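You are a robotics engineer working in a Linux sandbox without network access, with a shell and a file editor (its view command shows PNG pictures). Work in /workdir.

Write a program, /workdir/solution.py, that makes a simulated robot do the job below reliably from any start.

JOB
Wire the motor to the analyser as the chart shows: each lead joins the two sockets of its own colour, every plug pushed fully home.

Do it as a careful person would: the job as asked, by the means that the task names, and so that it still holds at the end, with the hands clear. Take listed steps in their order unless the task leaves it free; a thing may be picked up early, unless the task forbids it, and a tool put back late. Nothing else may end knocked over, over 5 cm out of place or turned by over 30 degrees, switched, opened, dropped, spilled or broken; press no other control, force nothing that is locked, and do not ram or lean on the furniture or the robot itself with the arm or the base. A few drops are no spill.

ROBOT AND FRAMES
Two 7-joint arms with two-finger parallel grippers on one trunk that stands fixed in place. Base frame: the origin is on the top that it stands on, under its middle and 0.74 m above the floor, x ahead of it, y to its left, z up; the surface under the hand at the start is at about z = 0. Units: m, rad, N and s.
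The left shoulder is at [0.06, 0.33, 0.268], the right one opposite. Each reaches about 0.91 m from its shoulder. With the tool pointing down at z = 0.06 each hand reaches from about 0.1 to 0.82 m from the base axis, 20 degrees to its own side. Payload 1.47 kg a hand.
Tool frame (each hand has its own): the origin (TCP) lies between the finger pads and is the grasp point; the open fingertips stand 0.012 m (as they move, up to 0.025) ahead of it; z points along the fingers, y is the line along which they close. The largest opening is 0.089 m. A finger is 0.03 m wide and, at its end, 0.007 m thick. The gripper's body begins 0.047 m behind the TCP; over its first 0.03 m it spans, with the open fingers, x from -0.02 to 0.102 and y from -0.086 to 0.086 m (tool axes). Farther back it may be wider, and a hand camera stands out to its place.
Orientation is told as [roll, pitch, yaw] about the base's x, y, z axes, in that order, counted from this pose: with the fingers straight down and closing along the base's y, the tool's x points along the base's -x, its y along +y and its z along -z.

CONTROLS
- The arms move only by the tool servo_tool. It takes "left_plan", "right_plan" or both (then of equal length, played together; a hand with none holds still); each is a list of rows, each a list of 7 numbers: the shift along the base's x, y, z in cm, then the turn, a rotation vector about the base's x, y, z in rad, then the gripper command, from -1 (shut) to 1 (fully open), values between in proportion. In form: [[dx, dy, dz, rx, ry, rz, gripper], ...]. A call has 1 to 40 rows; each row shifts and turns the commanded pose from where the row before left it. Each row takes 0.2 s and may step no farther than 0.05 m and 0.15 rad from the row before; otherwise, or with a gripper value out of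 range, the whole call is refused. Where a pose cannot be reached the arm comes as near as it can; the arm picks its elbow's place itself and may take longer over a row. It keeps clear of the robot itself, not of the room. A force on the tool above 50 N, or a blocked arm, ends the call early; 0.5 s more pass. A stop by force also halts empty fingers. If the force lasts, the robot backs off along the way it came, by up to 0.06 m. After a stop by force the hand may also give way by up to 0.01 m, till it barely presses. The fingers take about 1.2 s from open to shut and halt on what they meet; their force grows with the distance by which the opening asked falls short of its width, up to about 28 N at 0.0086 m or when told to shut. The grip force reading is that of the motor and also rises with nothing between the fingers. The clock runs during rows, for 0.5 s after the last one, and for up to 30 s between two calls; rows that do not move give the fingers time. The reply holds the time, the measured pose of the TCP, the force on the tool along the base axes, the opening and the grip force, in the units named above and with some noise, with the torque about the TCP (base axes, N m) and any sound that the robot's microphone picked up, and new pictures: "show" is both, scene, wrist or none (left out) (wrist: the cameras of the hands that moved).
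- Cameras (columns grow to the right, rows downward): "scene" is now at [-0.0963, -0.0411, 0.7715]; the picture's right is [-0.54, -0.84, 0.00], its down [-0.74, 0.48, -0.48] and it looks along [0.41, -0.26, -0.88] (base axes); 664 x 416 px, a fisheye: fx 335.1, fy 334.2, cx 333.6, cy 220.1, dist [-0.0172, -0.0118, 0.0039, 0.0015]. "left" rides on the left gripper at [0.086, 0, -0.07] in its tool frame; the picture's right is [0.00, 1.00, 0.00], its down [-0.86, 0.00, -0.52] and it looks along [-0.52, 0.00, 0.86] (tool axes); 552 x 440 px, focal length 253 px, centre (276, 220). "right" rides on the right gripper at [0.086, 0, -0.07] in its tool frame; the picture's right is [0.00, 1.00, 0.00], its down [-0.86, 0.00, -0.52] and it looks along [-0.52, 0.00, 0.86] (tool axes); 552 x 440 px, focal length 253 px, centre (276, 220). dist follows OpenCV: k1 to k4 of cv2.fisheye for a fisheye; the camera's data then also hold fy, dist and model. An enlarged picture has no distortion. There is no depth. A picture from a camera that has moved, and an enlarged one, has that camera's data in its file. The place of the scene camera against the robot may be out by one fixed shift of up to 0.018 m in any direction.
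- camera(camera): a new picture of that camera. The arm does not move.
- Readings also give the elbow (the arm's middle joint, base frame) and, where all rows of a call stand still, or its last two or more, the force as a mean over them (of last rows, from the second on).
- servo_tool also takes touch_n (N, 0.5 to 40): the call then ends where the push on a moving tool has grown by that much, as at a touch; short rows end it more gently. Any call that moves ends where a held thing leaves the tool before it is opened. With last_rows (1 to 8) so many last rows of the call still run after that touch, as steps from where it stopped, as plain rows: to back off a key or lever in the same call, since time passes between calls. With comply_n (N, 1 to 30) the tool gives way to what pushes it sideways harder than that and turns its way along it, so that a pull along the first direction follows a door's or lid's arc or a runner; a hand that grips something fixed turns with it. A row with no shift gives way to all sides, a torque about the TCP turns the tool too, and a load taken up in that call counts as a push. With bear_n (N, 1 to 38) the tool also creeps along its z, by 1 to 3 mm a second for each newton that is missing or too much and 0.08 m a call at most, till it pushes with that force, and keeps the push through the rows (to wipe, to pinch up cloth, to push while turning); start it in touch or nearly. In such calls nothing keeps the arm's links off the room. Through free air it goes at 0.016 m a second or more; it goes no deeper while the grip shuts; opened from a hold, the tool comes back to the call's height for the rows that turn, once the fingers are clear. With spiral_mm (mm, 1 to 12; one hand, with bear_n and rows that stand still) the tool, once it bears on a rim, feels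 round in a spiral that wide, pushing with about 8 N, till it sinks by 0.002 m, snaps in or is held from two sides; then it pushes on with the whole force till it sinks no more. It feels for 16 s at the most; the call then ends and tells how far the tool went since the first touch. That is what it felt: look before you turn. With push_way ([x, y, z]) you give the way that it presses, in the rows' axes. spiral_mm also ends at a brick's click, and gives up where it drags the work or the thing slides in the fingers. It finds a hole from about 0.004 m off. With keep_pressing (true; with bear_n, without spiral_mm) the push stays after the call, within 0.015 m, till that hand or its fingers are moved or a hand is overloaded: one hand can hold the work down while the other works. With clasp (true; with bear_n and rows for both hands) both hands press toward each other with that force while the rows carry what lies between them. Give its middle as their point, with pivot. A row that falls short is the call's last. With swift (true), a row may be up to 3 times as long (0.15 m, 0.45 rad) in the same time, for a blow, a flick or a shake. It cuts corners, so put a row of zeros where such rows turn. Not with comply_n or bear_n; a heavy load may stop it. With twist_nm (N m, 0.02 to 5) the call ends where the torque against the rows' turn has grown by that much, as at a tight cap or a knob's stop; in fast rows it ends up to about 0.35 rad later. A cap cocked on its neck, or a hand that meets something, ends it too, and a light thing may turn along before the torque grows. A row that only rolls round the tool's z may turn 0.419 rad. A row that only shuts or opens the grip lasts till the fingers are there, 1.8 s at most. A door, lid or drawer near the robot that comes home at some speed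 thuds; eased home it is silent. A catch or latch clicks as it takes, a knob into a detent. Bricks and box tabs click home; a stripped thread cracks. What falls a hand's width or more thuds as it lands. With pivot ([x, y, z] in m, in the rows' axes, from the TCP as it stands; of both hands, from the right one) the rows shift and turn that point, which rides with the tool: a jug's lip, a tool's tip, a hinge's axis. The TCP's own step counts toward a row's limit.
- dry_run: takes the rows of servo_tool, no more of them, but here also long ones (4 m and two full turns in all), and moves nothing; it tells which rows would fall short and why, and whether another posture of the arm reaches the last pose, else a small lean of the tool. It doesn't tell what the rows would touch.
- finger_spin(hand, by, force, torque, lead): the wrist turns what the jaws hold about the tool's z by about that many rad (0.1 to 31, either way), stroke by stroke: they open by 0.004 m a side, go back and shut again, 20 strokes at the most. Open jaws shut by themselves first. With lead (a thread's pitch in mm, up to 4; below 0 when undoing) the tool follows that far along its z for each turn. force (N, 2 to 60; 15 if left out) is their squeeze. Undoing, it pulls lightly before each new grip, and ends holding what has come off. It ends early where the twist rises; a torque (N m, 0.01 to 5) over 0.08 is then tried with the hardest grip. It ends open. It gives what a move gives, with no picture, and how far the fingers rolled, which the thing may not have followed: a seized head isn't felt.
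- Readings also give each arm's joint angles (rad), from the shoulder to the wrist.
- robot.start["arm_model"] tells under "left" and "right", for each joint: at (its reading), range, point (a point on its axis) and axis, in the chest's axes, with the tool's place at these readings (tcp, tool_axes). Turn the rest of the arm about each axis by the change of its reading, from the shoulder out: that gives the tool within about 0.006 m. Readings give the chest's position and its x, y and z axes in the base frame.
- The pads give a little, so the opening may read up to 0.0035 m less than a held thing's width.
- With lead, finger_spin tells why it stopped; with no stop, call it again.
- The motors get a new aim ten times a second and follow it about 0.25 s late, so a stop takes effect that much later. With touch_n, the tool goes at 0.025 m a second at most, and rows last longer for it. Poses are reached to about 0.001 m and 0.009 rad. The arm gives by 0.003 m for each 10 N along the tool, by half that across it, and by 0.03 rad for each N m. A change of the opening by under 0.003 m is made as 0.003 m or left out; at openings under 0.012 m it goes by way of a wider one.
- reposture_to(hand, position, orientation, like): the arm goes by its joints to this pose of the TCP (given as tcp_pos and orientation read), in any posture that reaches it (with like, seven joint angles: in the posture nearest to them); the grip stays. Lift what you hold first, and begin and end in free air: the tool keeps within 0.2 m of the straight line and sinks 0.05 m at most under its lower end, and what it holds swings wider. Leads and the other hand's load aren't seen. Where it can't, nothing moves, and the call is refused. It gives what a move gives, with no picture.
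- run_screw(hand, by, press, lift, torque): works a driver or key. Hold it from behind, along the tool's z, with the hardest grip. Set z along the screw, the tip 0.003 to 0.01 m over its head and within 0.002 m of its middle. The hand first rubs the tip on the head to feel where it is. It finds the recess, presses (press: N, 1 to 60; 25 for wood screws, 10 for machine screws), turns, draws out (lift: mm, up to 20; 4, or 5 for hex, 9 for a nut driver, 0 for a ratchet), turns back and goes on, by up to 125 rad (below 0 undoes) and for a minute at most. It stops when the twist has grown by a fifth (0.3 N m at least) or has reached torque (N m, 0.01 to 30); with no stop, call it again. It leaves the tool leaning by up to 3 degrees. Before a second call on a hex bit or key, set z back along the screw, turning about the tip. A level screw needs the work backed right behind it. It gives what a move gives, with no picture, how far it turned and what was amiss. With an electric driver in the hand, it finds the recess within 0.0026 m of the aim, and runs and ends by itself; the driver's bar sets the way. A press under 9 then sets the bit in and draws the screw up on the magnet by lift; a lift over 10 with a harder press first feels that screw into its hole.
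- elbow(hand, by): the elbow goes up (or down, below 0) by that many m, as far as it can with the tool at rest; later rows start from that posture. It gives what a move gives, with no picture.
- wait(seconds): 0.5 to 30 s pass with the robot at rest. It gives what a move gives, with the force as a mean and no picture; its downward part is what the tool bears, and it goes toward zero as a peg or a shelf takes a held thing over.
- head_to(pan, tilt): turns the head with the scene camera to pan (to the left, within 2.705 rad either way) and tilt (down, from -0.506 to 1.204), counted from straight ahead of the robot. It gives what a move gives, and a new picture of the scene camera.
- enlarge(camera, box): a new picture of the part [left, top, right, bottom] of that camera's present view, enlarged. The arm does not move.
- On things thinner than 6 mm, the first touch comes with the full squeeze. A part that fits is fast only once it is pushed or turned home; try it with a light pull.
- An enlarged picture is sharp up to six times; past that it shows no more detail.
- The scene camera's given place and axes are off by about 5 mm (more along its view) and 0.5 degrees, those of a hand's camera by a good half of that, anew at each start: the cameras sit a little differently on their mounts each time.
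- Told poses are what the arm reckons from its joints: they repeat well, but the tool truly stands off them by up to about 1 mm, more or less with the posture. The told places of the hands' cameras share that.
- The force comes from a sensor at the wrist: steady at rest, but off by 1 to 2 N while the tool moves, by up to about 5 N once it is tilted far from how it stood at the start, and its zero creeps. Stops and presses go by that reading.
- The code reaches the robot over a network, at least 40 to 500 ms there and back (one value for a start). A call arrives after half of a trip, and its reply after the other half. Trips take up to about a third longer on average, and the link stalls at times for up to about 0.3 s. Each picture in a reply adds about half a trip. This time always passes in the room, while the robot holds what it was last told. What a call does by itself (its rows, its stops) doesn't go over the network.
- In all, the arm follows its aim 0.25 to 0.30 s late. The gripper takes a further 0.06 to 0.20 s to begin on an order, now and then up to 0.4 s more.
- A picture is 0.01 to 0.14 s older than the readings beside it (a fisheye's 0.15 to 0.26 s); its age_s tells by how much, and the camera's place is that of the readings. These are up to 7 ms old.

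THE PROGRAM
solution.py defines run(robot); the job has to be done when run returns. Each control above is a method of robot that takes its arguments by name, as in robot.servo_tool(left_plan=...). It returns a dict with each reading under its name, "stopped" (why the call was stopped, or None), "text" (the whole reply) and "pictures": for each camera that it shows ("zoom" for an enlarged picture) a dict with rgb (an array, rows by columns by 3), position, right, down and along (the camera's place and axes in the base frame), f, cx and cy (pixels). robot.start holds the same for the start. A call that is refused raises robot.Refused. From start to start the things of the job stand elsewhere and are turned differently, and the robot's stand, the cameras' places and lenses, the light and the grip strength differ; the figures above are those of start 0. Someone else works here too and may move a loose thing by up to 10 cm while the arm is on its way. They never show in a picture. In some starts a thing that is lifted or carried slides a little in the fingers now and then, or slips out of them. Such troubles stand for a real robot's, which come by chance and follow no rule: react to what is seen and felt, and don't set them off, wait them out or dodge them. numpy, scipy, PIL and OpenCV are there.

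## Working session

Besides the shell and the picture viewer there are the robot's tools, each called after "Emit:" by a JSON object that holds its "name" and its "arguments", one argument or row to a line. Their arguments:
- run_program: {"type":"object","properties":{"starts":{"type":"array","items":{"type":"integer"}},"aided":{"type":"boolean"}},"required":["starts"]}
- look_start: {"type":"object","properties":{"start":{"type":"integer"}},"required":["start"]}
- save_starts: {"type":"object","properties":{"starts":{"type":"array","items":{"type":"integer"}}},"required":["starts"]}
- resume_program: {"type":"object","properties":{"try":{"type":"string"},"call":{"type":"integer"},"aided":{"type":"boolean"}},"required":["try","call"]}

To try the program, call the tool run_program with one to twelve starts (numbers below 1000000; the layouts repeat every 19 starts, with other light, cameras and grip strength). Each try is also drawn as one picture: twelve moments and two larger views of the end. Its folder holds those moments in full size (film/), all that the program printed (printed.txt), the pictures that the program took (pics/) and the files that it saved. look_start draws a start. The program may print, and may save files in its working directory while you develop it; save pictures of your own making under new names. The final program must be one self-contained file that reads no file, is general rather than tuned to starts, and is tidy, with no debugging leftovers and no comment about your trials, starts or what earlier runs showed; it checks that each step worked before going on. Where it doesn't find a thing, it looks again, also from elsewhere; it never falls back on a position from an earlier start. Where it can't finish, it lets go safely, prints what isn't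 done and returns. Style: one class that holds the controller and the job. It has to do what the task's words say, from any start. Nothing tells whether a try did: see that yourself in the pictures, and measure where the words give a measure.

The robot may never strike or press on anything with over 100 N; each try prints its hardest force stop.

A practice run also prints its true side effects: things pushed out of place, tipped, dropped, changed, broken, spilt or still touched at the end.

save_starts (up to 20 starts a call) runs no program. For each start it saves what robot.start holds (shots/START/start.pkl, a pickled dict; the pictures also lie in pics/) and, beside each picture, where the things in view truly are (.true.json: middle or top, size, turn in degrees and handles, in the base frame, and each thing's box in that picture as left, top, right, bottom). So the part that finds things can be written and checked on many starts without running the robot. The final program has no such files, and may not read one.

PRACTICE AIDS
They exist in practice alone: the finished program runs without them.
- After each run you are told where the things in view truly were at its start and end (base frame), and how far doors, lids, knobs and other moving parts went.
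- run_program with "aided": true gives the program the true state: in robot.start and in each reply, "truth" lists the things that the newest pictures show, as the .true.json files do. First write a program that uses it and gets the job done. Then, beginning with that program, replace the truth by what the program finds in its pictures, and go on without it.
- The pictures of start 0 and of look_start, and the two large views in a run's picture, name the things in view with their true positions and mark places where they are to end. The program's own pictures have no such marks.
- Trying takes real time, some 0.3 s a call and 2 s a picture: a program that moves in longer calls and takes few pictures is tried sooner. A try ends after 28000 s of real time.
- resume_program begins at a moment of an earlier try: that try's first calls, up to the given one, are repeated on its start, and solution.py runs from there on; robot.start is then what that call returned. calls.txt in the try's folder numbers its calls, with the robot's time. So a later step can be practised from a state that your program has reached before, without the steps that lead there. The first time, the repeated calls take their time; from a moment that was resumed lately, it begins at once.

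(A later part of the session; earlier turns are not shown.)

```bash
cd /workdir; cat dev/parts/00_head.py dev/parts/20_class.py dev/parts/30_arm.py dev/parts/40_look.py
```

```text
"""Wires the motor to the analyser: every lead into the two sockets of its colour."""
from itertools import islice, permutations, product
from types import SimpleNamespace

import cv2
import numpy as np
from scipy.spatial.transform import Rotation

HANDS = ("left", "right")
UP = np.array([0.0, 0.0, 1.0])
STILL = np.zeros(6)

# How hard the arm holds the tool against a push from below and from the side (N/m).
STIFFNESS, SIDE_STIFFNESS = 2700, 8000

# The arm at zero angles, from its shoulder.
MIRROR = {"left": -1.0, "right": 1.0}
ELBOW = np.array([0.0525, 0.0, 0.293])
WRIST = np.array([-0.025, 0.0, 0.6355])
TCP = np.array([-0.101, 0.0, 0.8823])
JOINT_POINTS = np.array([[0, 0, 0], [0, 0, 0], [0, 0, 0], ELBOW, WRIST, WRIST, TCP])
TOOL_AT_ZERO = np.diag([-1.0, -1.0, 1.0])
TOOL_DOWN = np.diag([-1.0, 1.0, -1.0])
PARKED = np.array([0.5, -0.2, -0.45, 1.7, -0.1, 1.65, -1.5])

# Balls that fill the links (link, x, y, z, radius) and the gripper's body (tool x, y, z, radius).
LINK_BALLS = np.array([
    [0, 0, 0, -0.245, 0.065], [0, 0, 0, -0.19, 0.052], [0, 0, 0, -0.14, 0.052],
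    [1, 0, 0, -0.08, 0.054], [1, 0, 0, 0, 0.056], [1, 0, 0.05, 0, 0.052],
    [2, 0, 0.09, 0, 0.055], [2, 0, 0.09, 0.06, 0.052], [2, 0, 0.085, 0.125, 0.055],
    [2, 0, 0.01, 0.135, 0.054], [2, 0, 0, 0.19, 0.05],
    [3, 0.015, 0, 0.24, 0.052], [3, 0.0525, 0, 0.293, 0.054],
    [4, 0.0525, -0.075, 0.293, 0.052], [4, 0.015, -0.075, 0.345, 0.05],
    [4, -0.025, -0.07, 0.395, 0.052], [4, -0.025, -0.01, 0.41, 0.048],
    [5, -0.025, 0, 0.47, 0.044], [5, -0.025, -0.01, 0.52, 0.046],
    [5, -0.025, -0.045, 0.575, 0.04], [5, -0.025, -0.055, 0.6355, 0.044],
    [6, -0.025, 0, 0.6355, 0.046], [6, -0.101, 0, 0.62, 0.046],
    [6, -0.09, 0, 0.665, 0.048], [6, -0.101, 0, 0.71, 0.043]])
HAND_BALLS = np.array([
    [0, 0.018, -0.135, 0.039], [0, -0.018, -0.135, 0.039], [0, 0.022, -0.1, 0.036], [0, -0.022, -0.1, 0.036],
    [0, 0.024, -0.068, 0.033], [0, -0.024, -0.068, 0.033], [0, 0.05, -0.165, 0.012], [0, -0.05, -0.165, 0.012],
    [-0.046, 0, -0.095, 0.018], [-0.046, 0, -0.11, 0.018], [0.093, 0, -0.082, 0.021], [0.06, 0, -0.105, 0.014],
    [0, 0.055, -0.045, 0.014], [0, -0.055, -0.045, 0.014], [0, 0.03, -0.028, 0.016], [0, -0.03, -0.028, 0.016]])
BULK = np.vstack([HAND_BALLS, [0, 0, -0.18, 0.055], [0, 0, -0.26, 0.065]])
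BALL_LINK = np.r_[LINK_BALLS[:, 0].astype(int), np.full(len(HAND_BALLS), 7)]
BALL_RADIUS = np.r_[LINK_BALLS[:, 4], HAND_BALLS[:, 3]]
BALL_MARGIN = np.where(BALL_LINK < 7, 0.02, 0.006)
SELF_PAIRS = np.nonzero((BALL_LINK[:, None] <= 2) & (BALL_LINK[None, :] >= 5))

# The gripper: the middles of the pads' round tip corners, and balls that fill a finger (y from its pad).
FULL_WIDTH = 0.0888
PAD_CORNERS = np.array([[-0.011, 0.0, 0.021], [0.011, 0.0, 0.021]])
FINGER_BALLS = np.array([[x, 0.0045, z, 0.0045] for x in (-0.011, 0, 0.011) for z in (0.021, 0.012, 0.002, -0.01)]
                        + [[0, 0.008, z, 0.009] for z in (0.003, -0.008)])
CAMERA_PLACE = np.array([0.086, 0.0, -0.07])


class Wiring:
    def __init__(self, robot):
        self.robot = robot
        self.troubles = (RuntimeError, ValueError, cv2.error, robot.Refused)
        self.now = robot.start
        model = robot.start["arm_model"]
        self.shoulder = {h: np.add(robot.start["chest position"], model[h]["point"][0]) for h in HANDS}
        self.limits = {h: np.array(model[h]["range"]) for h in HANDS}
        self.opening = {h: FULL_WIDTH for h in HANDS}
        self.snapped, self.rebound = False, 0.0
        self.random = np.random.default_rng(0)
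        self.grips = dict.fromkeys(HANDS)
        self.dangling = []
        self.mount_error = {camera: np.zeros(6) for camera in (*HANDS, "scene")}
        self.last_view = {camera: self.as_view(camera, robot.start["pictures"][camera]) for camera in HANDS}
        self.room = [box(low, high) for low, high in POST_BOXES]
        self.rig = None
        self.sockets = {}
        self.plugged = {}
        self.loose = {}
        self.setbacks = dict.fromkeys(LEADS, 0)
        self.tried = []
        self.visits = []

    def open_sockets(self, lead):
        return [(lead, block) for block in ROUND_SOCKETS if (lead, block) not in self.plugged]

    def undone(self, lead):
        """A lead's sockets that are open, or whose plug stands too high."""
        return [(lead, block) for block in ROUND_SOCKETS if self.plugged.get((lead, block), 1) > HOME]

    def socket_pose(self, name, rig=None):
        origin, axes = rig or self.rig
        return origin + axes @ (ROW, self.sockets[name], FACE), axes

    # ------------------------------------------------------------------ arm model

    def frames(self, hand, q):
        q = np.asarray(q, float)
        R = np.broadcast_to(np.eye(3), q.shape[:-1] + (3, 3))
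        t = np.broadcast_to(self.shoulder[hand], q.shape[:-1] + (3,))
        Rs, ts = [R], [t]
        for i, point in enumerate(JOINT_POINTS):
            after = R @ (about(1, q[..., i]) if i % 2 else about(2, MIRROR[hand] * q[..., i]))
            t = t + (R - after) @ point
            R = after
            Rs.append(R)
            ts.append(t)
        return np.stack(Rs, -3), np.stack(ts, -2)

    def forward(self, hand, q):
        R, t = self.frames(hand, q)
        return R[..., 7, :, :] @ TCP + t[..., 7, :], R[..., 7, :, :] @ TOOL_AT_ZERO

    def balls(self, hand, q):
        R, t = self.frames(hand, q)
        local = np.vstack([LINK_BALLS[:, 1:4] * [1, MIRROR[hand], 1], TCP + HAND_BALLS[:, :3] @ TOOL_AT_ZERO])
        return apply(R[..., BALL_LINK, :, :], local) + t[..., BALL_LINK, :]

    def postures(self, hand, p, R, step=0.06):
        """All sets of joint angles that reach a pose, sampled along the last joint."""
        s = MIRROR[hand]
        low, high = self.limits[hand].T
        q7 = np.tile(np.arange(low[6], high[6], step), 4)
        branch, flip = np.repeat([[1, -1, 1, -1], [1, 1, -1, -1]], len(q7) // 4, axis=1)
        R6 = R @ TOOL_AT_ZERO @ about(2, -s * q7)
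        reach = p + R6 @ (WRIST - TCP) - self.shoulder[hand]
        fore = WRIST - ELBOW
        a, b = np.linalg.norm(ELBOW), np.linalg.norm(fore)
        with np.errstate(invalid="ignore", divide="ignore"):
            q4 = np.arccos(((reach ** 2).sum(1) - a * a - b * b) / (2 * a * b))
            q4 += np.arctan2(ELBOW[0], ELBOW[2]) - np.arctan2(fore[0], fore[2])
            R4 = about(1, q4)
            u0, u = unit(ELBOW + R4 @ fore), unit(reach)
            cos = (R4[:, :, 2] * u0).sum(1)
            n0 = unit(R4[:, :, 2] - cos[:, None] * u0)
            along = (R6[:, :, 1] * u).sum(1)
            across = unit(R6[:, :, 1] - along[:, None] * u)
            c = -cos * along / np.sqrt((1 - cos ** 2) * (1 - along ** 2))
            n = c[:, None] * across + (branch * np.sqrt(1 - c * c))[:, None] * np.cross(u, across)
        R3 = np.stack([u, n, np.cross(u, n)], -1) @ np.stack([u0, n0, np.cross(u0, n0)], -2)
        rest = np.swapaxes(R3 @ R4, 1, 2) @ R6
        q = np.column_stack([
            s * np.arctan2(flip * R3[:, 1, 2], flip * R3[:, 0, 2]), flip * np.arccos(np.clip(R3[:, 2, 2], -1, 1)),
            s * np.arctan2(flip * R3[:, 2, 1], -flip * R3[:, 2, 0]), q4,
            s * np.arctan2(-rest[:, 0, 1], rest[:, 1, 1]), np.arctan2(-rest[:, 2, 0], rest[:, 2, 2]), q7])
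        return q[((q > low) & (q < high)).all(1)]

    def jacobian(self, hand, q):
        """The tool's pose in postures q, and how each joint shifts and turns it."""
        Rs, ts = self.frames(hand, q)
        tcp = Rs[..., 7, :, :] @ TCP + ts[..., 7, :]
        axes = np.stack([Rs[..., i, :, 1] if i % 2 else MIRROR[hand] * Rs[..., i, :, 2] for i in range(7)], -2)
        points = apply(Rs[..., :7, :, :], JOINT_POINTS) + ts[..., :7, :]
        return tcp, Rs[..., 7, :, :] @ TOOL_AT_ZERO, np.concatenate([np.cross(axes, tcp[..., None, :] - points), axes], -1)

    def follow(self, hand, q, p, R):
        """The least joint motion from the postures q to a near pose, as the robot's servo makes it."""
        for _ in range(2):
            tcp, axes, Jt = self.jacobian(hand, q)
            D = R @ np.swapaxes(axes, -1, -2)
            turn = (D - np.swapaxes(D, -1, -2))[..., [2, 0, 1], [1, 2, 0]] / 2
            miss = np.concatenate([p - tcp, turn], -1)[..., None]
            q = q + (Jt @ np.linalg.solve(np.swapaxes(Jt, -1, -2) @ Jt + 1e-5 * np.eye(6), miss))[..., 0]
        return q

    def play_left(self, hand, q):
        """How far postures are from the joints' ends, on the scale of a clearance."""
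        low, high = self.limits[hand].T
        return 0.15 * (np.minimum(q - low, high - q).min(-1) - 0.04)

    def deftness(self, hand, q):
        """How far postures are from those in which the tool cannot move every way, on the scale of a clearance."""
        Jt = self.jacobian(hand, q)[2] * (1, 1, 1, 0.2, 0.2, 0.2)
        weakest = np.sqrt(np.abs(np.linalg.eigvalsh(np.swapaxes(Jt, -1, -2) @ Jt)[..., 0]))
        return np.minimum(0.4 * (weakest - 0.035), self.play_left(hand, q) - 0.006)

    def standing_plugs(self):
        return [box(*corners, *self.socket_pose(socket)) for socket in self.plugged for corners in STANDING_BOXES]

    def obstacles(self):
        rig = [box(low, high, *self.rig) for low, high in RIG_BOXES] if self.rig else []
        return self.room + rig + self.standing_plugs()

    def clearance(self, hand, q, floor=0.0, alone=False):
        """Room to spare in postures q (m): to the world, the other arm and the arm itself."""
        balls = self.balls(hand, q)
        moving = BALL_LINK >= 2
        centres, reach = balls[..., moving, :], (BALL_RADIUS + BALL_MARGIN)[moving]
        others = self.balls(OTHER[hand], self.joints(OTHER[hand]))
        apart = (centres ** 2).sum(-1)[..., None] - 2 * centres @ others.T + (others ** 2).sum(-1)
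        gap = np.minimum(box_gap(centres, self.obstacles()), (np.sqrt(apart) - BALL_RADIUS - 0.02).min(-1) + alone)
        gap = np.minimum(gap, centres[..., 2] - floor * (BALL_LINK[moving] >= 5))
        i, j = SELF_PAIRS
        own = np.linalg.norm(balls[..., i, :] - balls[..., j, :], axis=-1) - BALL_RADIUS[i] - BALL_RADIUS[j] - 0.01
        return np.minimum((gap - reach).min(-1), own.min(-1))

    def trace(self, hand, q, poses, leeway=0.0, alone=False):
        """Plays a way of the tool from the postures q. Gives the postures at its end and the least room on it.

        Poses out of reach count as a lack of room, and so do, less the leeway, joints that near their ends or race.
        """
        q = np.array(q, float, ndmin=2)
        least = self.clearance(hand, q, alone=alone)
        for p, R in steps(poses, 0.035, 0.2):
            live = np.flatnonzero(least > -0.03)
            if not len(live):
                break
            after = self.follow(hand, q[live], p, R)
            ease = np.minimum(0.2 * (0.55 - np.abs(after - q[live]).max(-1)), self.play_left(hand, after))
            reach = 0.1 - 50 * np.linalg.norm(self.forward(hand, after)[0] - p, axis=-1)
            least[live] = np.min([least[live], ease + leeway, reach, self.clearance(hand, after, alone=alone)], 0)
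            q[live] = after
        return q, least

    def free_air(self, hand, q):
        """Clearance of a hand that has to stay above the cords and away from a hanging lead."""
        p, R = self.forward(hand, q)
        tips = p + 0.005 * R[..., 2]
        fingers = np.minimum(box_gap(tips, self.obstacles()) - 0.045, tips[..., 2] - 0.02 - CORD_HEIGHT)
        parts = np.concatenate([self.balls(hand, q), tips[..., None, :]], -2)
        cord = (box_gap(parts, self.dangling) - np.r_[BALL_RADIUS, 0.055]).min(-1)
        return np.min([self.clearance(hand, q, CORD_HEIGHT - 0.02), fingers, cord, self.play_left(hand, q)], 0)

    def route(self, hand, start, goal):
        """Postures to pass on a free way by the joints, or None."""
        t = np.linspace(0, 1, 16)[:, None, None]
        need = min(0.005, *(self.free_air(hand, np.array([start, goal])) - 0.004))

        def linked(a, b):
            return self.free_air(hand, a + t * (b - a)).min(0) >= need

        if linked(np.array([start, goal]), (start + goal) / 2).all():
            return [goal]
        for spread in (0.1, 0.25, 0.5, 0.5, 0.9, 0.9):
            share = self.random.uniform(0, 1, (80, 7))
            vias = (1 - share) * (start + goal) / 2 + share * PARKED + self.random.normal(0, spread, (80, 7))
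            vias = vias[self.free_air(hand, vias) > 0.015]
            ways = np.array([(start, a, b, goal) for a, b in product(vias[linked(start, vias)], vias[linked(goal, vias)])])
            if len(ways):
                legs = np.abs(np.diff(ways, axis=1)).max(-1)
                ways = ways[np.argsort(legs.sum(1) + 10 * (legs[:, 1] > 0))[:80]]
                for _, first, last, _ in ways[linked(ways[:, 1], ways[:, 2])]:
                    return [first] * (first != last).any().item() + [last, goal]
        return None

    # ------------------------------------------------------------------ moving

    def joints(self, hand):
        return np.array(self.now[hand + "_joint angles"])

    def pose(self, hand):
        turn = Rotation.from_euler("xyz", self.now[hand + "_orientation"]).as_matrix()
        return np.array(self.now[hand + "_tcp_pos"]), turn @ TOOL_DOWN

    def force(self, hand):
        return np.array(self.now[hand + "_ft_force"])

    def width(self, hand):
        return self.now[hand + "_width"]

    def play(self, hand, rows, **options):
        """Runs rows of shift (m) and turn. Returns why they were stopped, if they were."""
        grip = float(np.clip(2 * self.opening[hand] / FULL_WIDTH - 1, -1, 1))
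        rows = [[float(x) for x in (*np.multiply(row[:3], 100), *row[3:], grip)] for row in rows]
        self.now = self.robot.servo_tool(**{hand + "_plan": rows}, **options)
        self.snapped |= "snap" in self.now["text"]
        return self.now["stopped"]

    def is_free(self, hand, *poses):
        """Whether the tool can go through the poses from where it is."""
        room = self.trace(hand, self.joints(hand), [self.pose(hand), *poses], leeway=0.06)[1][0]
        return room >= min(-0.008, self.clearance(hand, self.joints(hand)) - 0.002)

    def swing_elbow(self, hand, *poses):
        """Swings the arm, with the tool at rest, to the posture that leaves most room on a way."""
        here, drift = self.pose(hand), np.array([[1.0], [-1.0]])
        chain = [np.tile(self.joints(hand), (2, 1))]
        for _ in range(16):
            idle = np.linalg.svd(self.jacobian(hand, chain[-1])[2])[0][..., -1]
            drift = idle * np.sign((idle * drift).sum(-1, keepdims=True))
            chain.append(self.follow(hand, chain[-1] + 0.12 * drift, *here))
        chain = np.array(chain)
        passed = np.minimum.accumulate(np.minimum(self.clearance(hand, chain), self.play_left(hand, chain)))
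        rooms = self.trace(hand, chain.reshape(-1, 7), [here, *poses])[1].reshape(-1, 2)
        worth = np.minimum(rooms, 0.012) - 0.0003 * np.arange(len(chain))[:, None] - 10 * (passed < np.minimum(passed[0], 0))
        far, way = np.unravel_index(worth.argmax(), worth.shape)
        for q in chain[far:0:-3, way][::-1]:
            self.reposture(hand, q)

    def glide(self, hand, *poses, pace=0.03, touch=None):
        """Moves the tool through the poses while its way is free. Tells whether it met something, when it feels.

        The arm picks its elbow's place itself, so a long way is checked anew stretch by stretch.
        """
        way = steps([self.pose(hand), *poses], pace, min(0.14, 8 * pace))
        stretch = min(40, round(0.12 / pace))
        last = self.pose(hand)
        for first in range(0, len(way), stretch):
            rest = way[first:] if first else poses
            if not self.is_free(hand, *rest):
                self.swing_elbow(hand, *rest)
                if not self.is_free(hand, *rest):
                    raise RuntimeError("the arm's way is not free")
            part = way[first:first + stretch]
            rows = [np.r_[p1 - p0, turn_between(R0, R1)] for (p0, R0), (p1, R1) in zip([last, *part], part)]
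            stopped = self.play(hand, rows, **({"touch_n": touch} if touch else {}))
            if stopped and touch and "as much as was asked" in stopped:
                return True
            if stopped:
                raise RuntimeError(stopped)
            last = part[-1]
            if np.linalg.norm(self.pose(hand)[0] - last[0]) > 0.015:
                raise RuntimeError("the arm fell short")
        return False

    def shift(self, hand, by, **options):
        p, R = self.pose(hand)
        return self.glide(hand, (p + by, R), **options)

    def set_opening(self, hand, width):
        self.opening[hand] = width
        self.play(hand, [STILL] * 2)

    def reposture(self, hand, q, halvings=2):
        """Goes straight to a posture by the joints; in shorter legs if that is refused."""
        p, R = self.forward(hand, q)
        angles = Rotation.from_matrix(R @ TOOL_DOWN).as_euler("xyz")
        try:
            self.now = self.robot.reposture_to(hand=hand, position=p.tolist(), orientation=angles.tolist(), like=q.tolist())
        except self.robot.Refused:
            if not halvings:
                raise
            self.reposture(hand, (self.joints(hand) + q) / 2, halvings - 1)
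            self.reposture(hand, q, halvings - 1)
        if self.now["stopped"]:
            raise RuntimeError(self.now["stopped"])

    def travel(self, hand, goal):
        """Takes a hand to a posture through free air."""
        way = self.route(hand, self.joints(hand), goal)
        if way is None:
            raise RuntimeError("no free way for the arm")
        for end in way:
            start = self.joints(hand)
            t = np.linspace(0, 1, 13)[:, None]
            tips = self.forward(hand, start + t * (end - start))[0]
            bow = np.linalg.norm(tips - tips[0] - t * (tips[-1] - tips[0]), axis=1).max()
            sag = min(tips[0, 2], tips[-1, 2]) - tips[:, 2].min()
            parts = int(np.ceil(np.sqrt(max(bow / 0.15, sag / 0.035, 1e-6))))
            for q in np.linspace(start, end, parts + 1)[1:]:
                self.reposture(hand, q)

    def park(self, hand):
        if np.abs(self.joints(hand) - PARKED)[:6].max() > 0.1:
            self.travel(hand, np.r_[PARKED[:6], np.clip(self.joints(hand)[6], -2.6, 2.6)])

    def easiest(self, hand, postures, spare, least=0.0):
        """The number of the best posture that has room and a free way to it: roomy first, then near. Or None."""
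        away = np.abs(postures - self.joints(hand))
        worth = np.minimum(3 * spare, 0.03) - 0.004 * away[:, :6].max(1) - 0.001 * away.sum(1)
        left = spare > least
        for _ in range(3):
            if left.any():
                best = np.where(left, worth, -np.inf).argmax()
                if self.route(hand, self.joints(hand), postures[best]):
                    return best
                left &= np.abs(postures - postures[best]).max(1) > 0.6
        return None

    def go_to(self, hand, p, R):
        postures = self.postures(hand, p, R)
        best = self.easiest(hand, postures, self.free_air(hand, postures) / 3)
        return best is not None and self.attempt(self.travel, hand, postures[best])

    # ------------------------------------------------------------------ pictures

    def as_view(self, camera, picture):
        view = dict(picture, camera=camera, position=np.array(picture["position"]),
                    axes=np.column_stack([picture["right"], picture["down"], picture["along"]]),
                    image=levelled(picture["rgb"]), mount=np.eye(3))
        if camera in HANDS:
            view["tcp"], view["mount"] = self.pose(camera)
            view["width"] = self.width(camera)
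        return corrected(view, self.mount_error[camera])

    def see(self, camera):
        self.last_view[camera] = self.as_view(camera, self.robot.camera(camera=camera)["pictures"][camera])
        return self.last_view[camera]

    def zoom(self, camera, target, size):
        """An enlarged view that spans `size` metres round a point."""
        whole = self.last_view[camera]
        if camera in HANDS:
            p, R = self.pose(camera)
            target = whole["tcp"] + whole["mount"] @ R.T @ (target - p)
        limit = np.array(whole["image"].shape[1::-1])
        side = np.clip(size * whole["f"] / np.linalg.norm(target - whole["position"]), limit[0] / 6, limit[1])
        span = np.array([side, side * limit[1] / limit[0] if camera in HANDS else side])
        corner = np.clip(project(whole, target) - span / 2, 0, limit - span)
        reply = self.robot.enlarge(camera=camera, box=[int(x) for x in (*corner, *(corner + span))])
        return self.as_view(camera, reply["pictures"]["zoom"])

    def look_from(self, hand, target, yaw, distance=0.3):
        """Brings the hand's camera over a point, with the fingers down and out of its sight."""
        R = tool_axes(yaw, 0)
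        return self.go_to(hand, target - R @ (CAMERA_PLACE + distance * unit((-0.42, 0, 1))), R)
```

```bash
cd /workdir; cat dev/parts/50_find.py dev/parts/55_plan.py
```

```text
    # ------------------------------------------------------------------ finding plugs

    def known_things(self):
        """The corners of what may look like a plug from above: the post, the chart, the rig's parts, plugs in place."""
        origin, axes = self.rig
        boxes = self.room[:len(POST_BOXES)] + self.room[-1:] + [box(*RIG_BOXES[-1], *self.rig)] + self.standing_plugs()
        return [box_corners(*b) for b in boxes] + [origin + corners @ axes.T for corners, _ in rig_parts()]

    def paint_map(self, view, lead, middle, known):
        """A picture of the lead's paint, of pin metal and of thick spots of the paint, without what is known."""
        if view["camera"] in HANDS:
            known = known + [view["tcp"] + hull @ view["mount"].T for hull in finger_hulls(view["width"])]
        own = paint(view["image"], lead)
        metal = paint(view["image"], "silver" if lead == "black" else "gold") * (1 - own * (lead == "black"))
        for corners in known:
            if ((corners - view["position"]) @ view["axes"][:, 2] > 0.01).all():
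                cv2.fillConvexPoly(own, cv2.convexHull(project(view, corners).clip(-2e4, 2e4).astype(np.int32)), 0)
        pixel = np.linalg.norm(middle - view["position"]) / view["f"]
        near, wide = (cv2.GaussianBlur(own, (0, 0), blur / pixel) for blur in (0.0035, 0.012))
        return view, cv2.GaussianBlur(np.dstack([own, metal, near - 0.7 * wide]), (0, 0), 0.0005 / pixel)

    def guesses(self, views, lead, middle, half, heights, tilts, known):
        """Rough poses of plugs round a point, best first."""
        maps = [self.paint_map(view, lead, middle, known) for view in views]
        plan = level_grid(middle * (1, 1, 0), half, 0.003)
        grid = np.stack([plan + z * UP for z in heights])
        thick = np.min([np.nan_to_num(sample(view, grid, colours)[..., 2]) for view, colours in maps], 0)
        cells = np.argwhere(thick > 0.3)
        spots, rank = grid[tuple(cells.T)], thick[tuple(cells.T)]
        ways = np.array([(np.cos(yaw) * np.cos(tilt), np.sin(yaw) * np.cos(tilt), -np.sin(tilt))
                         for yaw in np.arange(0, 2 * np.pi, 0.17) for tilt in tilts])
        free = (1, 1, len(heights) > 1)
        found = []
        while len(spots) and len(found) < 16:
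            spot = spots[rank.argmax()]
            others = np.linalg.norm(spots - spot, axis=1) > 0.014
            spots, rank = spots[others], rank[others]
            first = ways[likeness(maps, lead, np.tile(spot, (len(ways), 1)), ways).argmax()]
            for way in (first, first * (-1, -1, 1)):
                place = spot
                for wobble in (1, 0.5, 0.25):
                    places = place + np.r_[[(0, 0, 0)], self.random.normal(0, 0.004 * wobble, (150, 3))] * free
                    tried = unit(way + np.r_[[(0, 0, 0)], self.random.normal(0, 0.25 * wobble, (150, 3))] * free)
                    score = likeness(maps, lead, places, tried)
                    place, way = places[score.argmax()], tried[score.argmax()]
                found.append((score.max(), (place + 0.012 * way, plug_axes(way))))
        return [pose for score, pose in sorted(found, key=lambda f: -f[0]) if score > 0.55]

    def measure(self, views, lead, pose, lying=False, reaches=NEAR):
        """Fits a plug to the edges in views; older views may be off a little. Gives its pose and the share seen."""
        parts = plug_parts(lead)

        def place(x):
            p, R = nudged(pose, x)
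            return (np.r_[p[:2], rest_height(parts, R) + x[6]] if lying else p), R

        def arrange(x):
            p, R = place(x)
            return [(view, parts, (p + shift, R)) for view, shift in zip(views, np.r_[0, 0, 0, x[7:]].reshape(-1, 3))]

        spread = [0.01, 0.01, 0.01, 0.2, 0.2, 0.25 if lead == "black" else 0.1, 0.0003]
        for view in views[1:]:
            spread += [0.001 if view["camera"] in HANDS else 0.003] * 3
        x, shares = fit(arrange, spread, reaches)
        return place(x), shares

    def loose_plugs(self, views, lead, middle, half, most=2):
        """The loose plugs of a lead round a point as (share of the outline seen, pose), best first."""
        found = []
        searches = [(views[:1], [0.0065], (0, 0.33)), (views[:2], np.arange(0.007, 0.15, 0.004), np.arange(-0.6, 1.3, 0.3))]
        for used, heights, tilts in searches[:len(views)]:
            for p, R in self.guesses(used, lead, middle, half, heights, tilts, self.known_things())[:2 * most + 2]:
                if any(share > 0.6 and np.linalg.norm(p - pose[0]) < 0.026 for share, pose in found):
                    continue
                for roll in (0, np.pi / 2) if lead == "black" else (0,):
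                    pose, shares = self.measure(used, lead, (p, R @ about(2, roll)), len(used) == 1)
                    found.append((np.mean(shares), pose))
                    if found[-1][0] > 0.6:
                        break
            if sum(share > 0.6 for share, _ in found) >= most:
                break
        return distinct(sorted((f for f in found if f[0] > 0.3), key=lambda f: -f[0]), lambda f: f[1])[:most]

    def spot(self, views, lead, guess):
        """The pose of a plug that was seen near a guess, from a close view and an older one; or None."""
        pose, shares = self.measure(views, lead, guess)
        if shares[0] < 0.5 or min(shares) < 0.3:
            found = [pose for _, pose in self.loose_plugs(views, lead, guess[0], (0.06, 0.06))]
            if not found:
                return None
            pose = min(found, key=lambda pose: np.linalg.norm(pose[0] - guess[0]))
        return self.measure(views, lead, pose, True)[0] if is_lying(lead, pose) else pose

    def hanging_plug(self, hand, lead, swing):
        """The pose of the plug at the catching place once it hangs still, or None.

        Two of the views have the table behind it, the third is level.
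        """
        (p, R), tool = catching_way((CATCH_PLACE, pin_down(swing)))
        stands = [(p + 0.15 * UP + aside * R[:, 1], R) for aside in (0.045, -0.045)] + [(p, R)]
        heights = CATCH_PLACE[2] + np.arange(-0.08, 0.08, 0.004)
        for seconds, least in ((10, 0.3), (20, 0.3), (30, 0.0)):
            self.get_ready(hand, lead, [*stands, tool])
            self.now = self.robot.wait(seconds=seconds)
            views = []
            for stand in stands:
                self.glide(hand, stand)
                views.append(self.zoom(hand, CATCH_PLACE, 0.25))
            guesses = self.guesses(views[:2], lead, CATCH_PLACE, (0.09, 0.09), heights, (0.7, 1.1, 1.5), [])
            found = [self.measure(views, lead, (place, axes @ about(2, roll))) for place, axes in guesses[:2]
                     for roll in (np.arange(4) * np.pi / 4 if lead == "black" else (0,))]
            if found:
                pose, shares = self.measure(views, lead, max(found, key=lambda f: sum(f[1]))[0], reaches=ROUGH)
                if min(shares) >= least and np.median(shares) > 0.3 and sum(shares) > 0.9 and pose[1][2, 2] < -0.35:
                    return pose
        return None

    def close_views(self, target, size, count):
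        """Up to `count` views of a place, each from another side."""
        views = []
        for hand in nearest_hands(target):
            for yaw in np.pi * np.array([1, 0.5, -0.5, 0.75, -0.75, 0]):
                if len(views) < count and self.look_from(hand, target, yaw):
                    views.append(self.zoom(hand, target, size))
            self.park(hand)
        return views

    def search_for(self, lead):
        """Looks for a lead's plugs with the hands' cameras, all round the rig."""
        for offset in np.roll(HIDING_PLACES, self.setbacks[lead], 0):
            target = self.rig[0] + self.rig[1] @ offset
            views = self.close_views(target, 0.35, 2)
            found = self.loose_plugs(views, lead, target, (0.16, 0.16)) if views else []
            if any(share > 0.45 for share, _ in found):
                self.loose[lead] = [(pose, views[0]) for share, pose in found if share > 0.45]
                return

    def is_covered(self, lead):
        """Whether the overview shows a lead in pieces, as when another one lies on it."""
        if len(self.loose[lead]) < 2:
            return True
        view = self.loose[lead][0][1]
        pieces = cv2.connectedComponents(np.uint8(paint(view["image"], lead) > 0.3))[1]
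        bodies = project(view, np.array([p - 0.005 * R[:, 2] for (p, R), _ in self.loose[lead]]))
        columns, rows = bodies.astype(int).clip(0, np.array(pieces.shape[::-1]) - 1).T
        first, second = pieces[rows, columns]
        return first != second or first == 0

    # ------------------------------------------------------------------ planning

    def finger_room(self, tool, opening, boxes):
        """Room between the fingers at a pose and the table or boxes."""
        local = np.vstack([(FINGER_BALLS[:, :3] + (0, opening / 2, 0)) * (1, side, 1) for side in (-1, 1)])
        centres = tool[0] + local @ tool[1].T
        return (np.minimum(box_gap(centres, boxes), centres[:, 2]) - np.tile(FINGER_BALLS[:, 3], 2)).min()

    def top_grip(self, plug, manner):
        """The tool's pose for taking a loose plug from above in a manner, as deep as there is room; or None."""
        turn, lean, opening = manner
        R = tool_axes(heading(plug[1][:, 2]) + turn, lean)
        ends = PAD_CORNERS @ R.T
        p = plug[0] - 0.013 * plug[1][:, 2] - ends.mean(0) + np.ptp(ends[:, 2]) / 4 * UP
        tools = [(p + height * UP, R) for height in np.arange(-0.005, 0.0045, 0.0005)]
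        return next((tool for tool in tools if self.finger_room(tool, opening, self.obstacles()) > 0.001), None)

    def tries_at(self, lead, plug):
        """The manners in which a plug has been tried where it lies now."""
        return [manner for name, manner, p in self.tried if name == lead and np.linalg.norm(p - plug[0]) < 0.02]

    def pick_options(self, lead):
        """The grips on a lead's loose plugs: the least tried first, then those that are clear of other plugs."""
        options = []
        for plug, view in self.loose[lead]:
            neighbours = [box((-0.007, -0.0085, -0.03), (0.007, 0.0085, 0.01), *pose)
                          for plugs in self.loose.values() for pose, _ in plugs if pose is not plug]
            tries = self.tries_at(lead, plug)
            for manner in product((np.pi, 0), (0, 0.35, -0.35, 0.7, -0.7), (0.032, 0.023)):
                tool = self.top_grip(plug, manner)
                if tool and manner not in tries:
                    crowding = max(0.003 - self.finger_room(raised(tool, 0.003), manner[2], neighbours), 0)
                    cost = len(tries) + 100 * crowding + 0.3 * abs(manner[1]) - 10 * manner[2] + 20 * tool[0][2]
                    options.append((cost, plug, view, manner, tool))
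        return [option[1:] for option in sorted(options, key=lambda option: option[0])]

    def pick_plans(self, lead):
        """Plans that bring a hand over a loose plug, down to it and up again with the whole lead."""
        for plug, view, manner, tool in self.pick_options(lead):
            for hand in nearest_hands(plug[0]):
                postures = self.postures(hand, *tool, step=0.12)
                room = np.minimum(self.clearance(hand, postures), self.deftness(hand, postures))
                postures, room = postures[room > 0], room[room > 0]
                starts, down = self.trace(hand, postures, [tool, above(tool, CORD_HEIGHT + 0.04)])
                up = self.trace(hand, starts, [above(tool, CORD_HEIGHT + 0.04), self.lifted(hand, tool)])[1]
                room = np.min([room, down, up, self.free_air(hand, starts)], 0)
                best = self.easiest(hand, starts, room)
                if best is not None:
                    homely = np.abs(starts[best] - PARKED)[:4].max() < 1.6
                    yield SimpleNamespace(plug=plug, view=view, manner=manner, hand=hand, start=starts[best],
                                          room=room[best] * (1 if homely else 0.2))

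    def lifted(self, hand, tool):
        """A pose over a grip from which the whole lead hangs, drawn a little toward easy reach."""
        easy = np.array([0.33, 0.25 * SIDE[hand], 0])
        return above((0.75 * tool[0] + 0.25 * easy, tool[1]), LIFTED)

    def seats(self, hand, socket):
        """Poses that a plug may have in a socket, with the gripper behind the row."""
        p, R = self.socket_pose(socket)
        swings = (0,) if socket[0] == "black" else (0, 0.3, -0.3, 0.6, -0.6)
        return [(p, R @ pin_down(SIDE[hand] * swing)) for swing in swings]

    def lane(self, tool, length=0.12):
        """Poses that lead from a socket backward and up. Coming in by them, the hand pushes arched cords aside."""
        over = raised(tool, 0.03)
        p, R = pitched(over, 0.5, over[0] + 0.03 * over[1][:, 2])
        places = p + np.arange(0.03, length + 0.005, 0.01)[:, None] * unit(tool[1][:, 0] * (1, 1, 0))
        room = (box_gap(places[:, None] + BULK[:, :3] @ R.T, self.room) - BULK[:, 3]).min(-1)
        entry = places[max((room > 0.015).sum() - 1, 0)], R
        return [over, entry, raised(entry, 0.09)]

    def ways_in(self, hand, postures, start, held, socket):
        """Plans that go from postures at a pose to a socket, with the room that each posture leaves.

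        A lead's second plug comes by a short lane, so that its cord is not dragged behind the row.
        """
        length = 0.12 if len(self.open_sockets(socket[0])) > 1 else 0.04
        for seat in self.seats(hand, socket):
            end = joined(seat, inverse(held))
            over, entry, _ = self.lane(end, length)
            way = [above(entry, np.clip(start[0][2], WAITING, CROSSING)), entry, over]
            seated, rooms = self.trace(hand, postures, [start, *way, end], alone=True)
            rooms = np.minimum(rooms, self.deftness(hand, seated))
            if self.finger_room(end, 0.015, self.standing_plugs()) > -0.001:
                yield SimpleNamespace(seat=seat, way=way, rooms=rooms, room=rooms.max(initial=-1))

    def get_ready(self, hand, lead, *ways):
        """Takes a hand to the start of the first way that it can go, and on to a lead's socket. Gives that way."""
        for least, way in product((0, -0.007), ways):
            postures = self.postures(hand, *way[0], step=0.1)
            ends, rooms = self.trace(hand, postures, way)
            rooms = np.min([rooms, self.free_air(hand, postures), self.deftness(hand, postures)], 0)
            if lead and (rooms > least).any():
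                plan = best_of(self.ways_in(hand, ends, way[-1], good_hold(), (lead, BLOCK[hand])))
                rooms = np.minimum(rooms, plan.rooms if plan else -1)
            best = self.easiest(hand, postures, rooms, least)
            if best is not None:
                self.travel(hand, postures[best])
                return way
        raise RuntimeError("the %s hand has no posture for its next moves" % hand)

    def holding_axes(self, hand, swing, lean):
        """The tool's axes with its body swung and leaning to the hand's own side, and the held cord leaving inward."""
        flipped = pitch_of(self.grips[hand].held[1]) < 0
        return tool_axes(np.pi + SIDE[hand] * swing, -lean) @ about(2, np.pi * flipped)

    def holding_pose(self, hand, turn=0.0):
        """The pose from which a held lead hangs with its free plug at the catching place, turned so far."""
        R = about(0, -0.34 * SIDE[hand]) @ self.holding_axes(hand, np.pi / 2 + turn, 0)
        return CATCH_PLACE - free_end((np.zeros(3), R), self.grips[hand].held), R

    def turning(self, hand, start, end, dip=0.07):
        """The poses from one turn to another. They dip, since a plug that hangs still may not follow a small move."""
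        turns = np.linspace(start, end, 1 + int(np.ceil(abs(end - start) / 0.3)))
        return [raised(self.holding_pose(hand, turn), -dip) for turn in turns] + [self.holding_pose(hand, end)]

    def turning_range(self, hand, start):
        """The least and the greatest turn that a holding hand can make with ease."""
        free = [start]
        for end in (-4.8, -4.3, -3.8, -3.2, -2.6, -2.0, -1.4, -0.8, 0.2, 0.4, 0.6, 0.8, 1.2):
            q, room = self.trace(hand, self.joints(hand), [self.pose(hand), *self.turning(hand, start, end)], alone=True)
            free += [end] * bool(min(room, self.deftness(hand, q)) > 0)
        return min(free), max(free)

    def giving_pose(self, hand):
        """The pose in which a hand lets go of its end of a lead, when the other one holds it up."""
        return CATCH_PLACE + (0.05, 0.13 * SIDE[hand], 0.17), self.holding_axes(hand, np.pi / 2, 0.5)

    def waiting_pose(self, hand, socket):
        """Where a hand holds its plug while the other one works at a socket."""
        p, R = self.socket_pose(socket)
        return above((p + R @ (0.07, 0.17 * SIDE[hand], 0), R @ tool_axes(np.pi + SIDE[hand] * 1.3, -0.5)), WAITING)
```

```bash
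cd /workdir; cat dev/parts/58_lead.py dev/parts/70_job.py
```

```text
    # ------------------------------------------------------------------ handling a lead

    def shut(self, hand, held, chances):
        """Shuts the fingers on a plug. The grip has so many chances of putting the plug in."""
        self.set_opening(hand, 0.0)
        self.grips[hand] = SimpleNamespace(held=held, width=self.width(hand), chances=chances)
        if self.width(hand) < 0.003:
            raise RuntimeError("the %s hand has shut on nothing" % hand)

    def let_go(self, hand):
        self.grips[hand] = None
        self.set_opening(hand, max(self.width(hand) + 0.006, 0.019))

    def carry(self, hand, *poses):
        start = self.pose(hand)
        if self.glide(hand, *poses, pace=0.02, touch=10):
            self.glide(hand, steps([self.pose(hand), start], 0.03, 0.3)[0], touch=10)
            raise RuntimeError("the %s hand or its lead is caught" % hand)

    def together(self, goals):
        """Moves hands that hold one lead to their goals by turns, so that the cord stays slack."""
        ways = {hand: steps([self.pose(hand), goal], 0.05, 0.5) for hand, goal in goals.items()}
        while any(ways.values()):
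            hand = min((hand for hand in ways if ways[hand]), key=lambda hand: (
                not self.is_free(hand, ways[hand][0]), abs(np.linalg.norm(ways[hand][0][0] - self.pose(OTHER[hand])[0]) - SPAN)))
            if np.linalg.norm(ways[hand][0][0] - self.pose(OTHER[hand])[0]) > SPAN + 0.11:
                raise RuntimeError("the hands cannot move on without straining the lead")
            self.carry(hand, ways[hand].pop(0))

    def pick_up(self, lead):
        """Takes one of a lead's loose plugs from above and lifts the lead clear."""
        if all(len(self.tries_at(lead, plug)) > 1 for plug, _ in self.loose[lead]):
            self.search_for(lead)
        for _ in range(3):
            plan = best_of(islice(self.pick_plans(lead), 10))
            if plan is None:
                self.tried += [(lead, None, plug[0]) for plug, _ in self.loose[lead]]
                raise RuntimeError("no %s plug can be reached" % lead)
            hand = plan.hand
            self.park(OTHER[hand])
            self.set_opening(hand, plan.manner[2])
            self.tried.append((lead, plan.manner, plan.plug[0]))
            self.travel(hand, plan.start)
            view = self.zoom(hand, plan.plug[0], 0.2)
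            plug = self.spot([view, plan.view], lead, plan.plug)
            if plug is None or np.linalg.norm(plug[0] - plan.plug[0]) < 0.015:
                break
            self.loose[lead] = [(plug, view)]
            self.tried.pop()
        tool = plug and self.top_grip(plug, plan.manner)
        if tool is None:
            raise RuntimeError("the %s plug is not free where it was seen" % lead)
        self.glide(hand, above(tool, CORD_HEIGHT), pace=0.02)
        self.glide(hand, tool, pace=0.005, touch=7)
        self.shut(hand, joined(inverse(self.pose(hand)), plug), 0)
        self.carry(hand, above(tool, CORD_HEIGHT + 0.04))

    def tip_out(self, hand):
        """Turns the held plug's cord end downward for a moment, so that a loop that is hooked over it slides off."""
        start = self.pose(hand)
        for swing in (0.4, 0.8, 1.6):
            level, tipped = ((TIPPING_PLACE * (1, SIDE[hand], 1), self.holding_axes(hand, swing, lean)) for lean in (0, -1.15))
            if self.is_free(hand, level, tipped, level, start):
                self.carry(hand, level, tipped)
                self.now = self.robot.wait(seconds=3)
                self.carry(hand, level, start)
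                return

    def present(self, holder, lead):
        """Hangs a held lead so that the other hand can take its free plug. Gives that plug and the holder's swing."""
        hand = OTHER[holder]
        turn, side = FIRST_SWINGS[self.setbacks[lead] % len(FIRST_SWINGS)]
        holding = self.holding_pose(holder, turn)
        if np.linalg.norm(self.pose(holder)[0] - holding[0]) > 0.01:
            self.park(hand)
            if self.pose(holder)[0][2] < LIFTED - 0.01:
                self.carry(holder, self.lifted(holder, self.pose(holder)))
            self.get_ready(holder, lead if self.grips[holder].chances > 0 else None, [holding, self.giving_pose(holder)])
        self.dangling = [box(*HANGING_BOX, CATCH_PLACE)]
        for last in (False, False, True):
            plug = self.hanging_plug(hand, lead, SIDE[hand] * side)
            if plug is None:
                self.park(hand)
                self.tip_out(holder)
                raise RuntimeError("the %s plug is not seen hanging at the catching place" % lead)
            swings, costs = facings(hand, lead, plug)
            turns = np.clip(turn + beyond(swings, CATCH_SWINGS), *self.turning_range(holder, turn))
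            goal = turns[(costs + awkwardness(swings + turn - turns) + 0.2 * np.abs(turns - turn)).argmin()]
            if last or abs(goal - turn) < 0.25:
                return plug, turn
            self.park(hand)
            self.carry(holder, *self.turning(holder, turn, goal))
            turn = goal

    def between_fingers(self, hand, lead, plug):
        """The pose of a hanging plug as seen from close by, and the share of its outline that shows."""
        view, found = self.zoom(hand, plug[0] + 0.01 * UP, 0.1), []
        for roll in (0, 0.3, -0.3) if lead == "black" else (0,):
            start = plug[0], plug[1] @ about(2, roll)
            x, (share,) = fit(lambda x: [(view, plug_parts(lead), nudged(start, x))],
                              [0.006, 0.006, 0.002, 0.1, 0.1, 0.08], ROUGH[2:])
            found.append((nudged(start, x), share - 0.15 * abs(roll)))
        return max(found, key=lambda find: find[1])

    def close_in(self, hand, lead, plug, tool):
        """Sets the open fingers round a hanging plug, and gives its pose in the tool's axes.

        If the hand has pushed the cord, it is laid flatter.
        """
        self.opening[hand] = 0.045
        middle = plug[0] - 0.016 * plug[1][:, 2]
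        for flatter in (0, 0.2, 0.2):
            tool = pitched(tool, -flatter, middle)
            self.glide(hand, tool, pace=0.005)
            self.now = self.robot.wait(seconds=2)
            seen, share = self.between_fingers(hand, lead, plug)
            pushed = np.linalg.norm(np.cross(seen[0] - plug[0], plug[1][:, 2])) > 0.0045
            if share > 0.18 and not pushed:
                break
        if lead == "black" and share > 0.3 and np.linalg.norm(twist_between(tool, seen)) > 0.12:
            tool = swivelled(tool, twist_between(tool, seen), middle)
            self.glide(hand, tool, pace=0.005)
        if not (pushed and share > 0.3):
            seen = plug
        self.opening[hand] = 0.03
        self.glide(hand, (tool[0] + seen[0] - plug[0], tool[1]), pace=0.003)
        return joined(inverse(self.pose(hand)), seen)

    def catch(self, holder, lead):
        """Takes the free plug of a held lead with the other hand, in the grip for putting it in."""
        hand = OTHER[holder]
        self.set_opening(hand, FULL_WIDTH)
        plug, turn = self.present(holder, lead)
        self.dangling = [box(*HANGING_BOX, plug[0])]
        swings, costs = facings(hand, lead, plug)
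        swings = swings[np.argsort(costs + np.abs(swings - np.mean(CATCH_SWINGS)))]
        swings = [*swings[:5], np.clip(swings[0], 0.85, 1.7)]
        easy = catching_way((CATCH_PLACE, pin_down(SIDE[hand] * 1.3)))[1]
        before, tool, _ = self.get_ready(hand, lead, *([*catching_way(faced(plug, SIDE[hand] * swing), most), easy]
                                                       for swing in swings for most in (0.5, 0.25, 0.1)))
        self.glide(hand, before, tool, pace=0.01)
        p, R = self.close_in(hand, lead, plug, tool)
        self.shut(hand, (p * (1, 0, 1), about(1, pitch_of(R))), 2)
        self.carry(hand, easy)
        if abs(self.width(hand) - (0.017 if lead == "black" else 0.013)) > 0.0013:
            self.let_go(hand)
            self.set_opening(hand, FULL_WIDTH)
            self.shift(hand, (0, 0.1 * SIDE[hand], 0))
            raise RuntimeError("the fingers have not shut squarely on the hanging %s plug" % lead)
        self.carry(holder, *self.turning(holder, turn, 0, dip=0))
        if not -0.35 < pitch_of(R) - SLANT < 0.16:
            self.grips[hand].chances = self.grips[holder].chances = 0
            raise RuntimeError("the %s plug is caught askew" % lead)

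    def hand_over(self, hand):
        """Leaves the lead to the other hand, lowering the plug that is let go to near where it will hang."""
        if not self.attempt(self.together, {hand: self.giving_pose(hand), OTHER[hand]: self.holding_pose(OTHER[hand])}):
            hand = min(HANDS, key=lambda hand: self.pose(hand)[0][2])
        self.let_go(hand)
        self.set_opening(hand, FULL_WIDTH)
        self.shift(hand, (0, 0.06 * SIDE[hand], 0))

    def put_down(self, hand):
        """Lays a held plug on the table beside the rig."""
        if self.grips[OTHER[hand]]:
            self.hand_over(hand)
        else:
            place = self.rig[0] + self.rig[1] @ (ROW, 0.24 * SIDE[hand], 0), self.pose(hand)[1]
            self.carry(hand, above(place, self.pose(hand)[0][2]))
            self.glide(hand, above(place, 0.06), pace=0.01, touch=6)

    # ------------------------------------------------------------------ the job

    def take_stock(self):
        """Checks the rig's place and finds the loose plugs in an overview."""
        views = self.overview()
        rig, share = self.fit_rig(views, self.rig)
        if share < 0.3:
            rig, share = self.fit_rig(views, self.find_rig(self.see("scene")), ROUGH)
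        if np.linalg.norm(rig[0] - self.rig[0]) > 0.003:
            self.rig = rig[0] * (1, 1, 0), about(2, heading(rig[1][:, 0]))
        for lead in LEADS:
            found = [(share, pose, view) for view in views if self.open_sockets(lead)
                     for share, pose in self.loose_plugs([view], lead, np.array([0.25, 0, 0]), (0.32, 0.52))]
            self.loose[lead] = [f[1:] for f in distinct(sorted(found, key=lambda f: -f[0]), lambda f: f[1])[:2]]

    def next_lead(self):
        """The lead to go on with: one that lies on top. Setbacks put it off."""
        waiting = [lead for lead in LEADS if self.undone(lead) and self.setbacks[lead] < MOST_SETBACKS]
        return min(waiting, default=None, key=lambda lead: self.setbacks[lead] // 3 + 1.1 * self.is_covered(lead))

    def advance(self, lead):
        """Takes the step that the state of a lead calls for."""
        holding = sorted((hand for hand in HANDS if self.grips[hand]), key=lambda hand: self.pose(hand)[0][2])
        unfit = [hand for hand in holding if self.grips[hand].chances <= 0]
        served = [hand for hand in HANDS if (lead, BLOCK[hand]) in self.plugged]
        if served and (unfit or not holding):
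            self.unplug(max(served, key=lambda hand: self.plugged[lead, BLOCK[hand]]), lead)
        elif not holding:
            self.pick_up(lead)
        elif len(holding) == 1 and not served:
            self.catch(holding[0], lead)
        elif unfit:
            self.hand_over(unfit[-1])
        else:
            self.insert(holding[0], lead)

    def check_hands(self):
        """Notes plugs that have slipped in the fingers or out of them, and brings low hands back up."""
        self.dangling = []
        for hand, grip in self.grips.items():
            if grip and self.width(hand) < 0.003:
                self.attempt(self.let_go, hand)
            elif grip and abs(self.width(hand) - grip.width) > 0.002:
                grip.chances = 0
            self.attempt(self.withdraw, hand)

    def wire(self, lead):
        """Goes on with a lead till it is in, is in neither hand, or has had too many setbacks."""
        while self.undone(lead) and self.setbacks[lead] < MOST_IN_HAND:
            self.setbacks[lead] += not self.attempt(self.advance, lead)
            self.check_hands()
            if not any(self.grips.values()):
                return
        for hand in HANDS:
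            if self.grips[hand]:
                self.attempt(self.put_down, hand)
                self.attempt(self.let_go, hand)
                self.attempt(self.withdraw, hand)

    def attempt(self, step, *arguments):
        """Runs a step and tells whether it worked."""
        try:
            step(*arguments)
        except self.troubles as trouble:
            print("setback:", trouble)
            return False
        return True

    def run(self):
        if any(self.attempt(self.survey) for _ in range(3)):
            while any(self.attempt(self.take_stock) for _ in range(3)) and self.next_lead():
                self.wire(self.next_lead())
                for hand in HANDS:
                    if any(block == BLOCK[hand] for _, block in self.plugged):
                        self.attempt(self.inspect, hand)
        for hand in HANDS:
            self.attempt(self.park, hand)
        for lead in LEADS:
            for socket in self.undone(lead):
                print("not done: the %s plug in the %s" % socket)


def run(robot):
    Wiring(robot).run()
```

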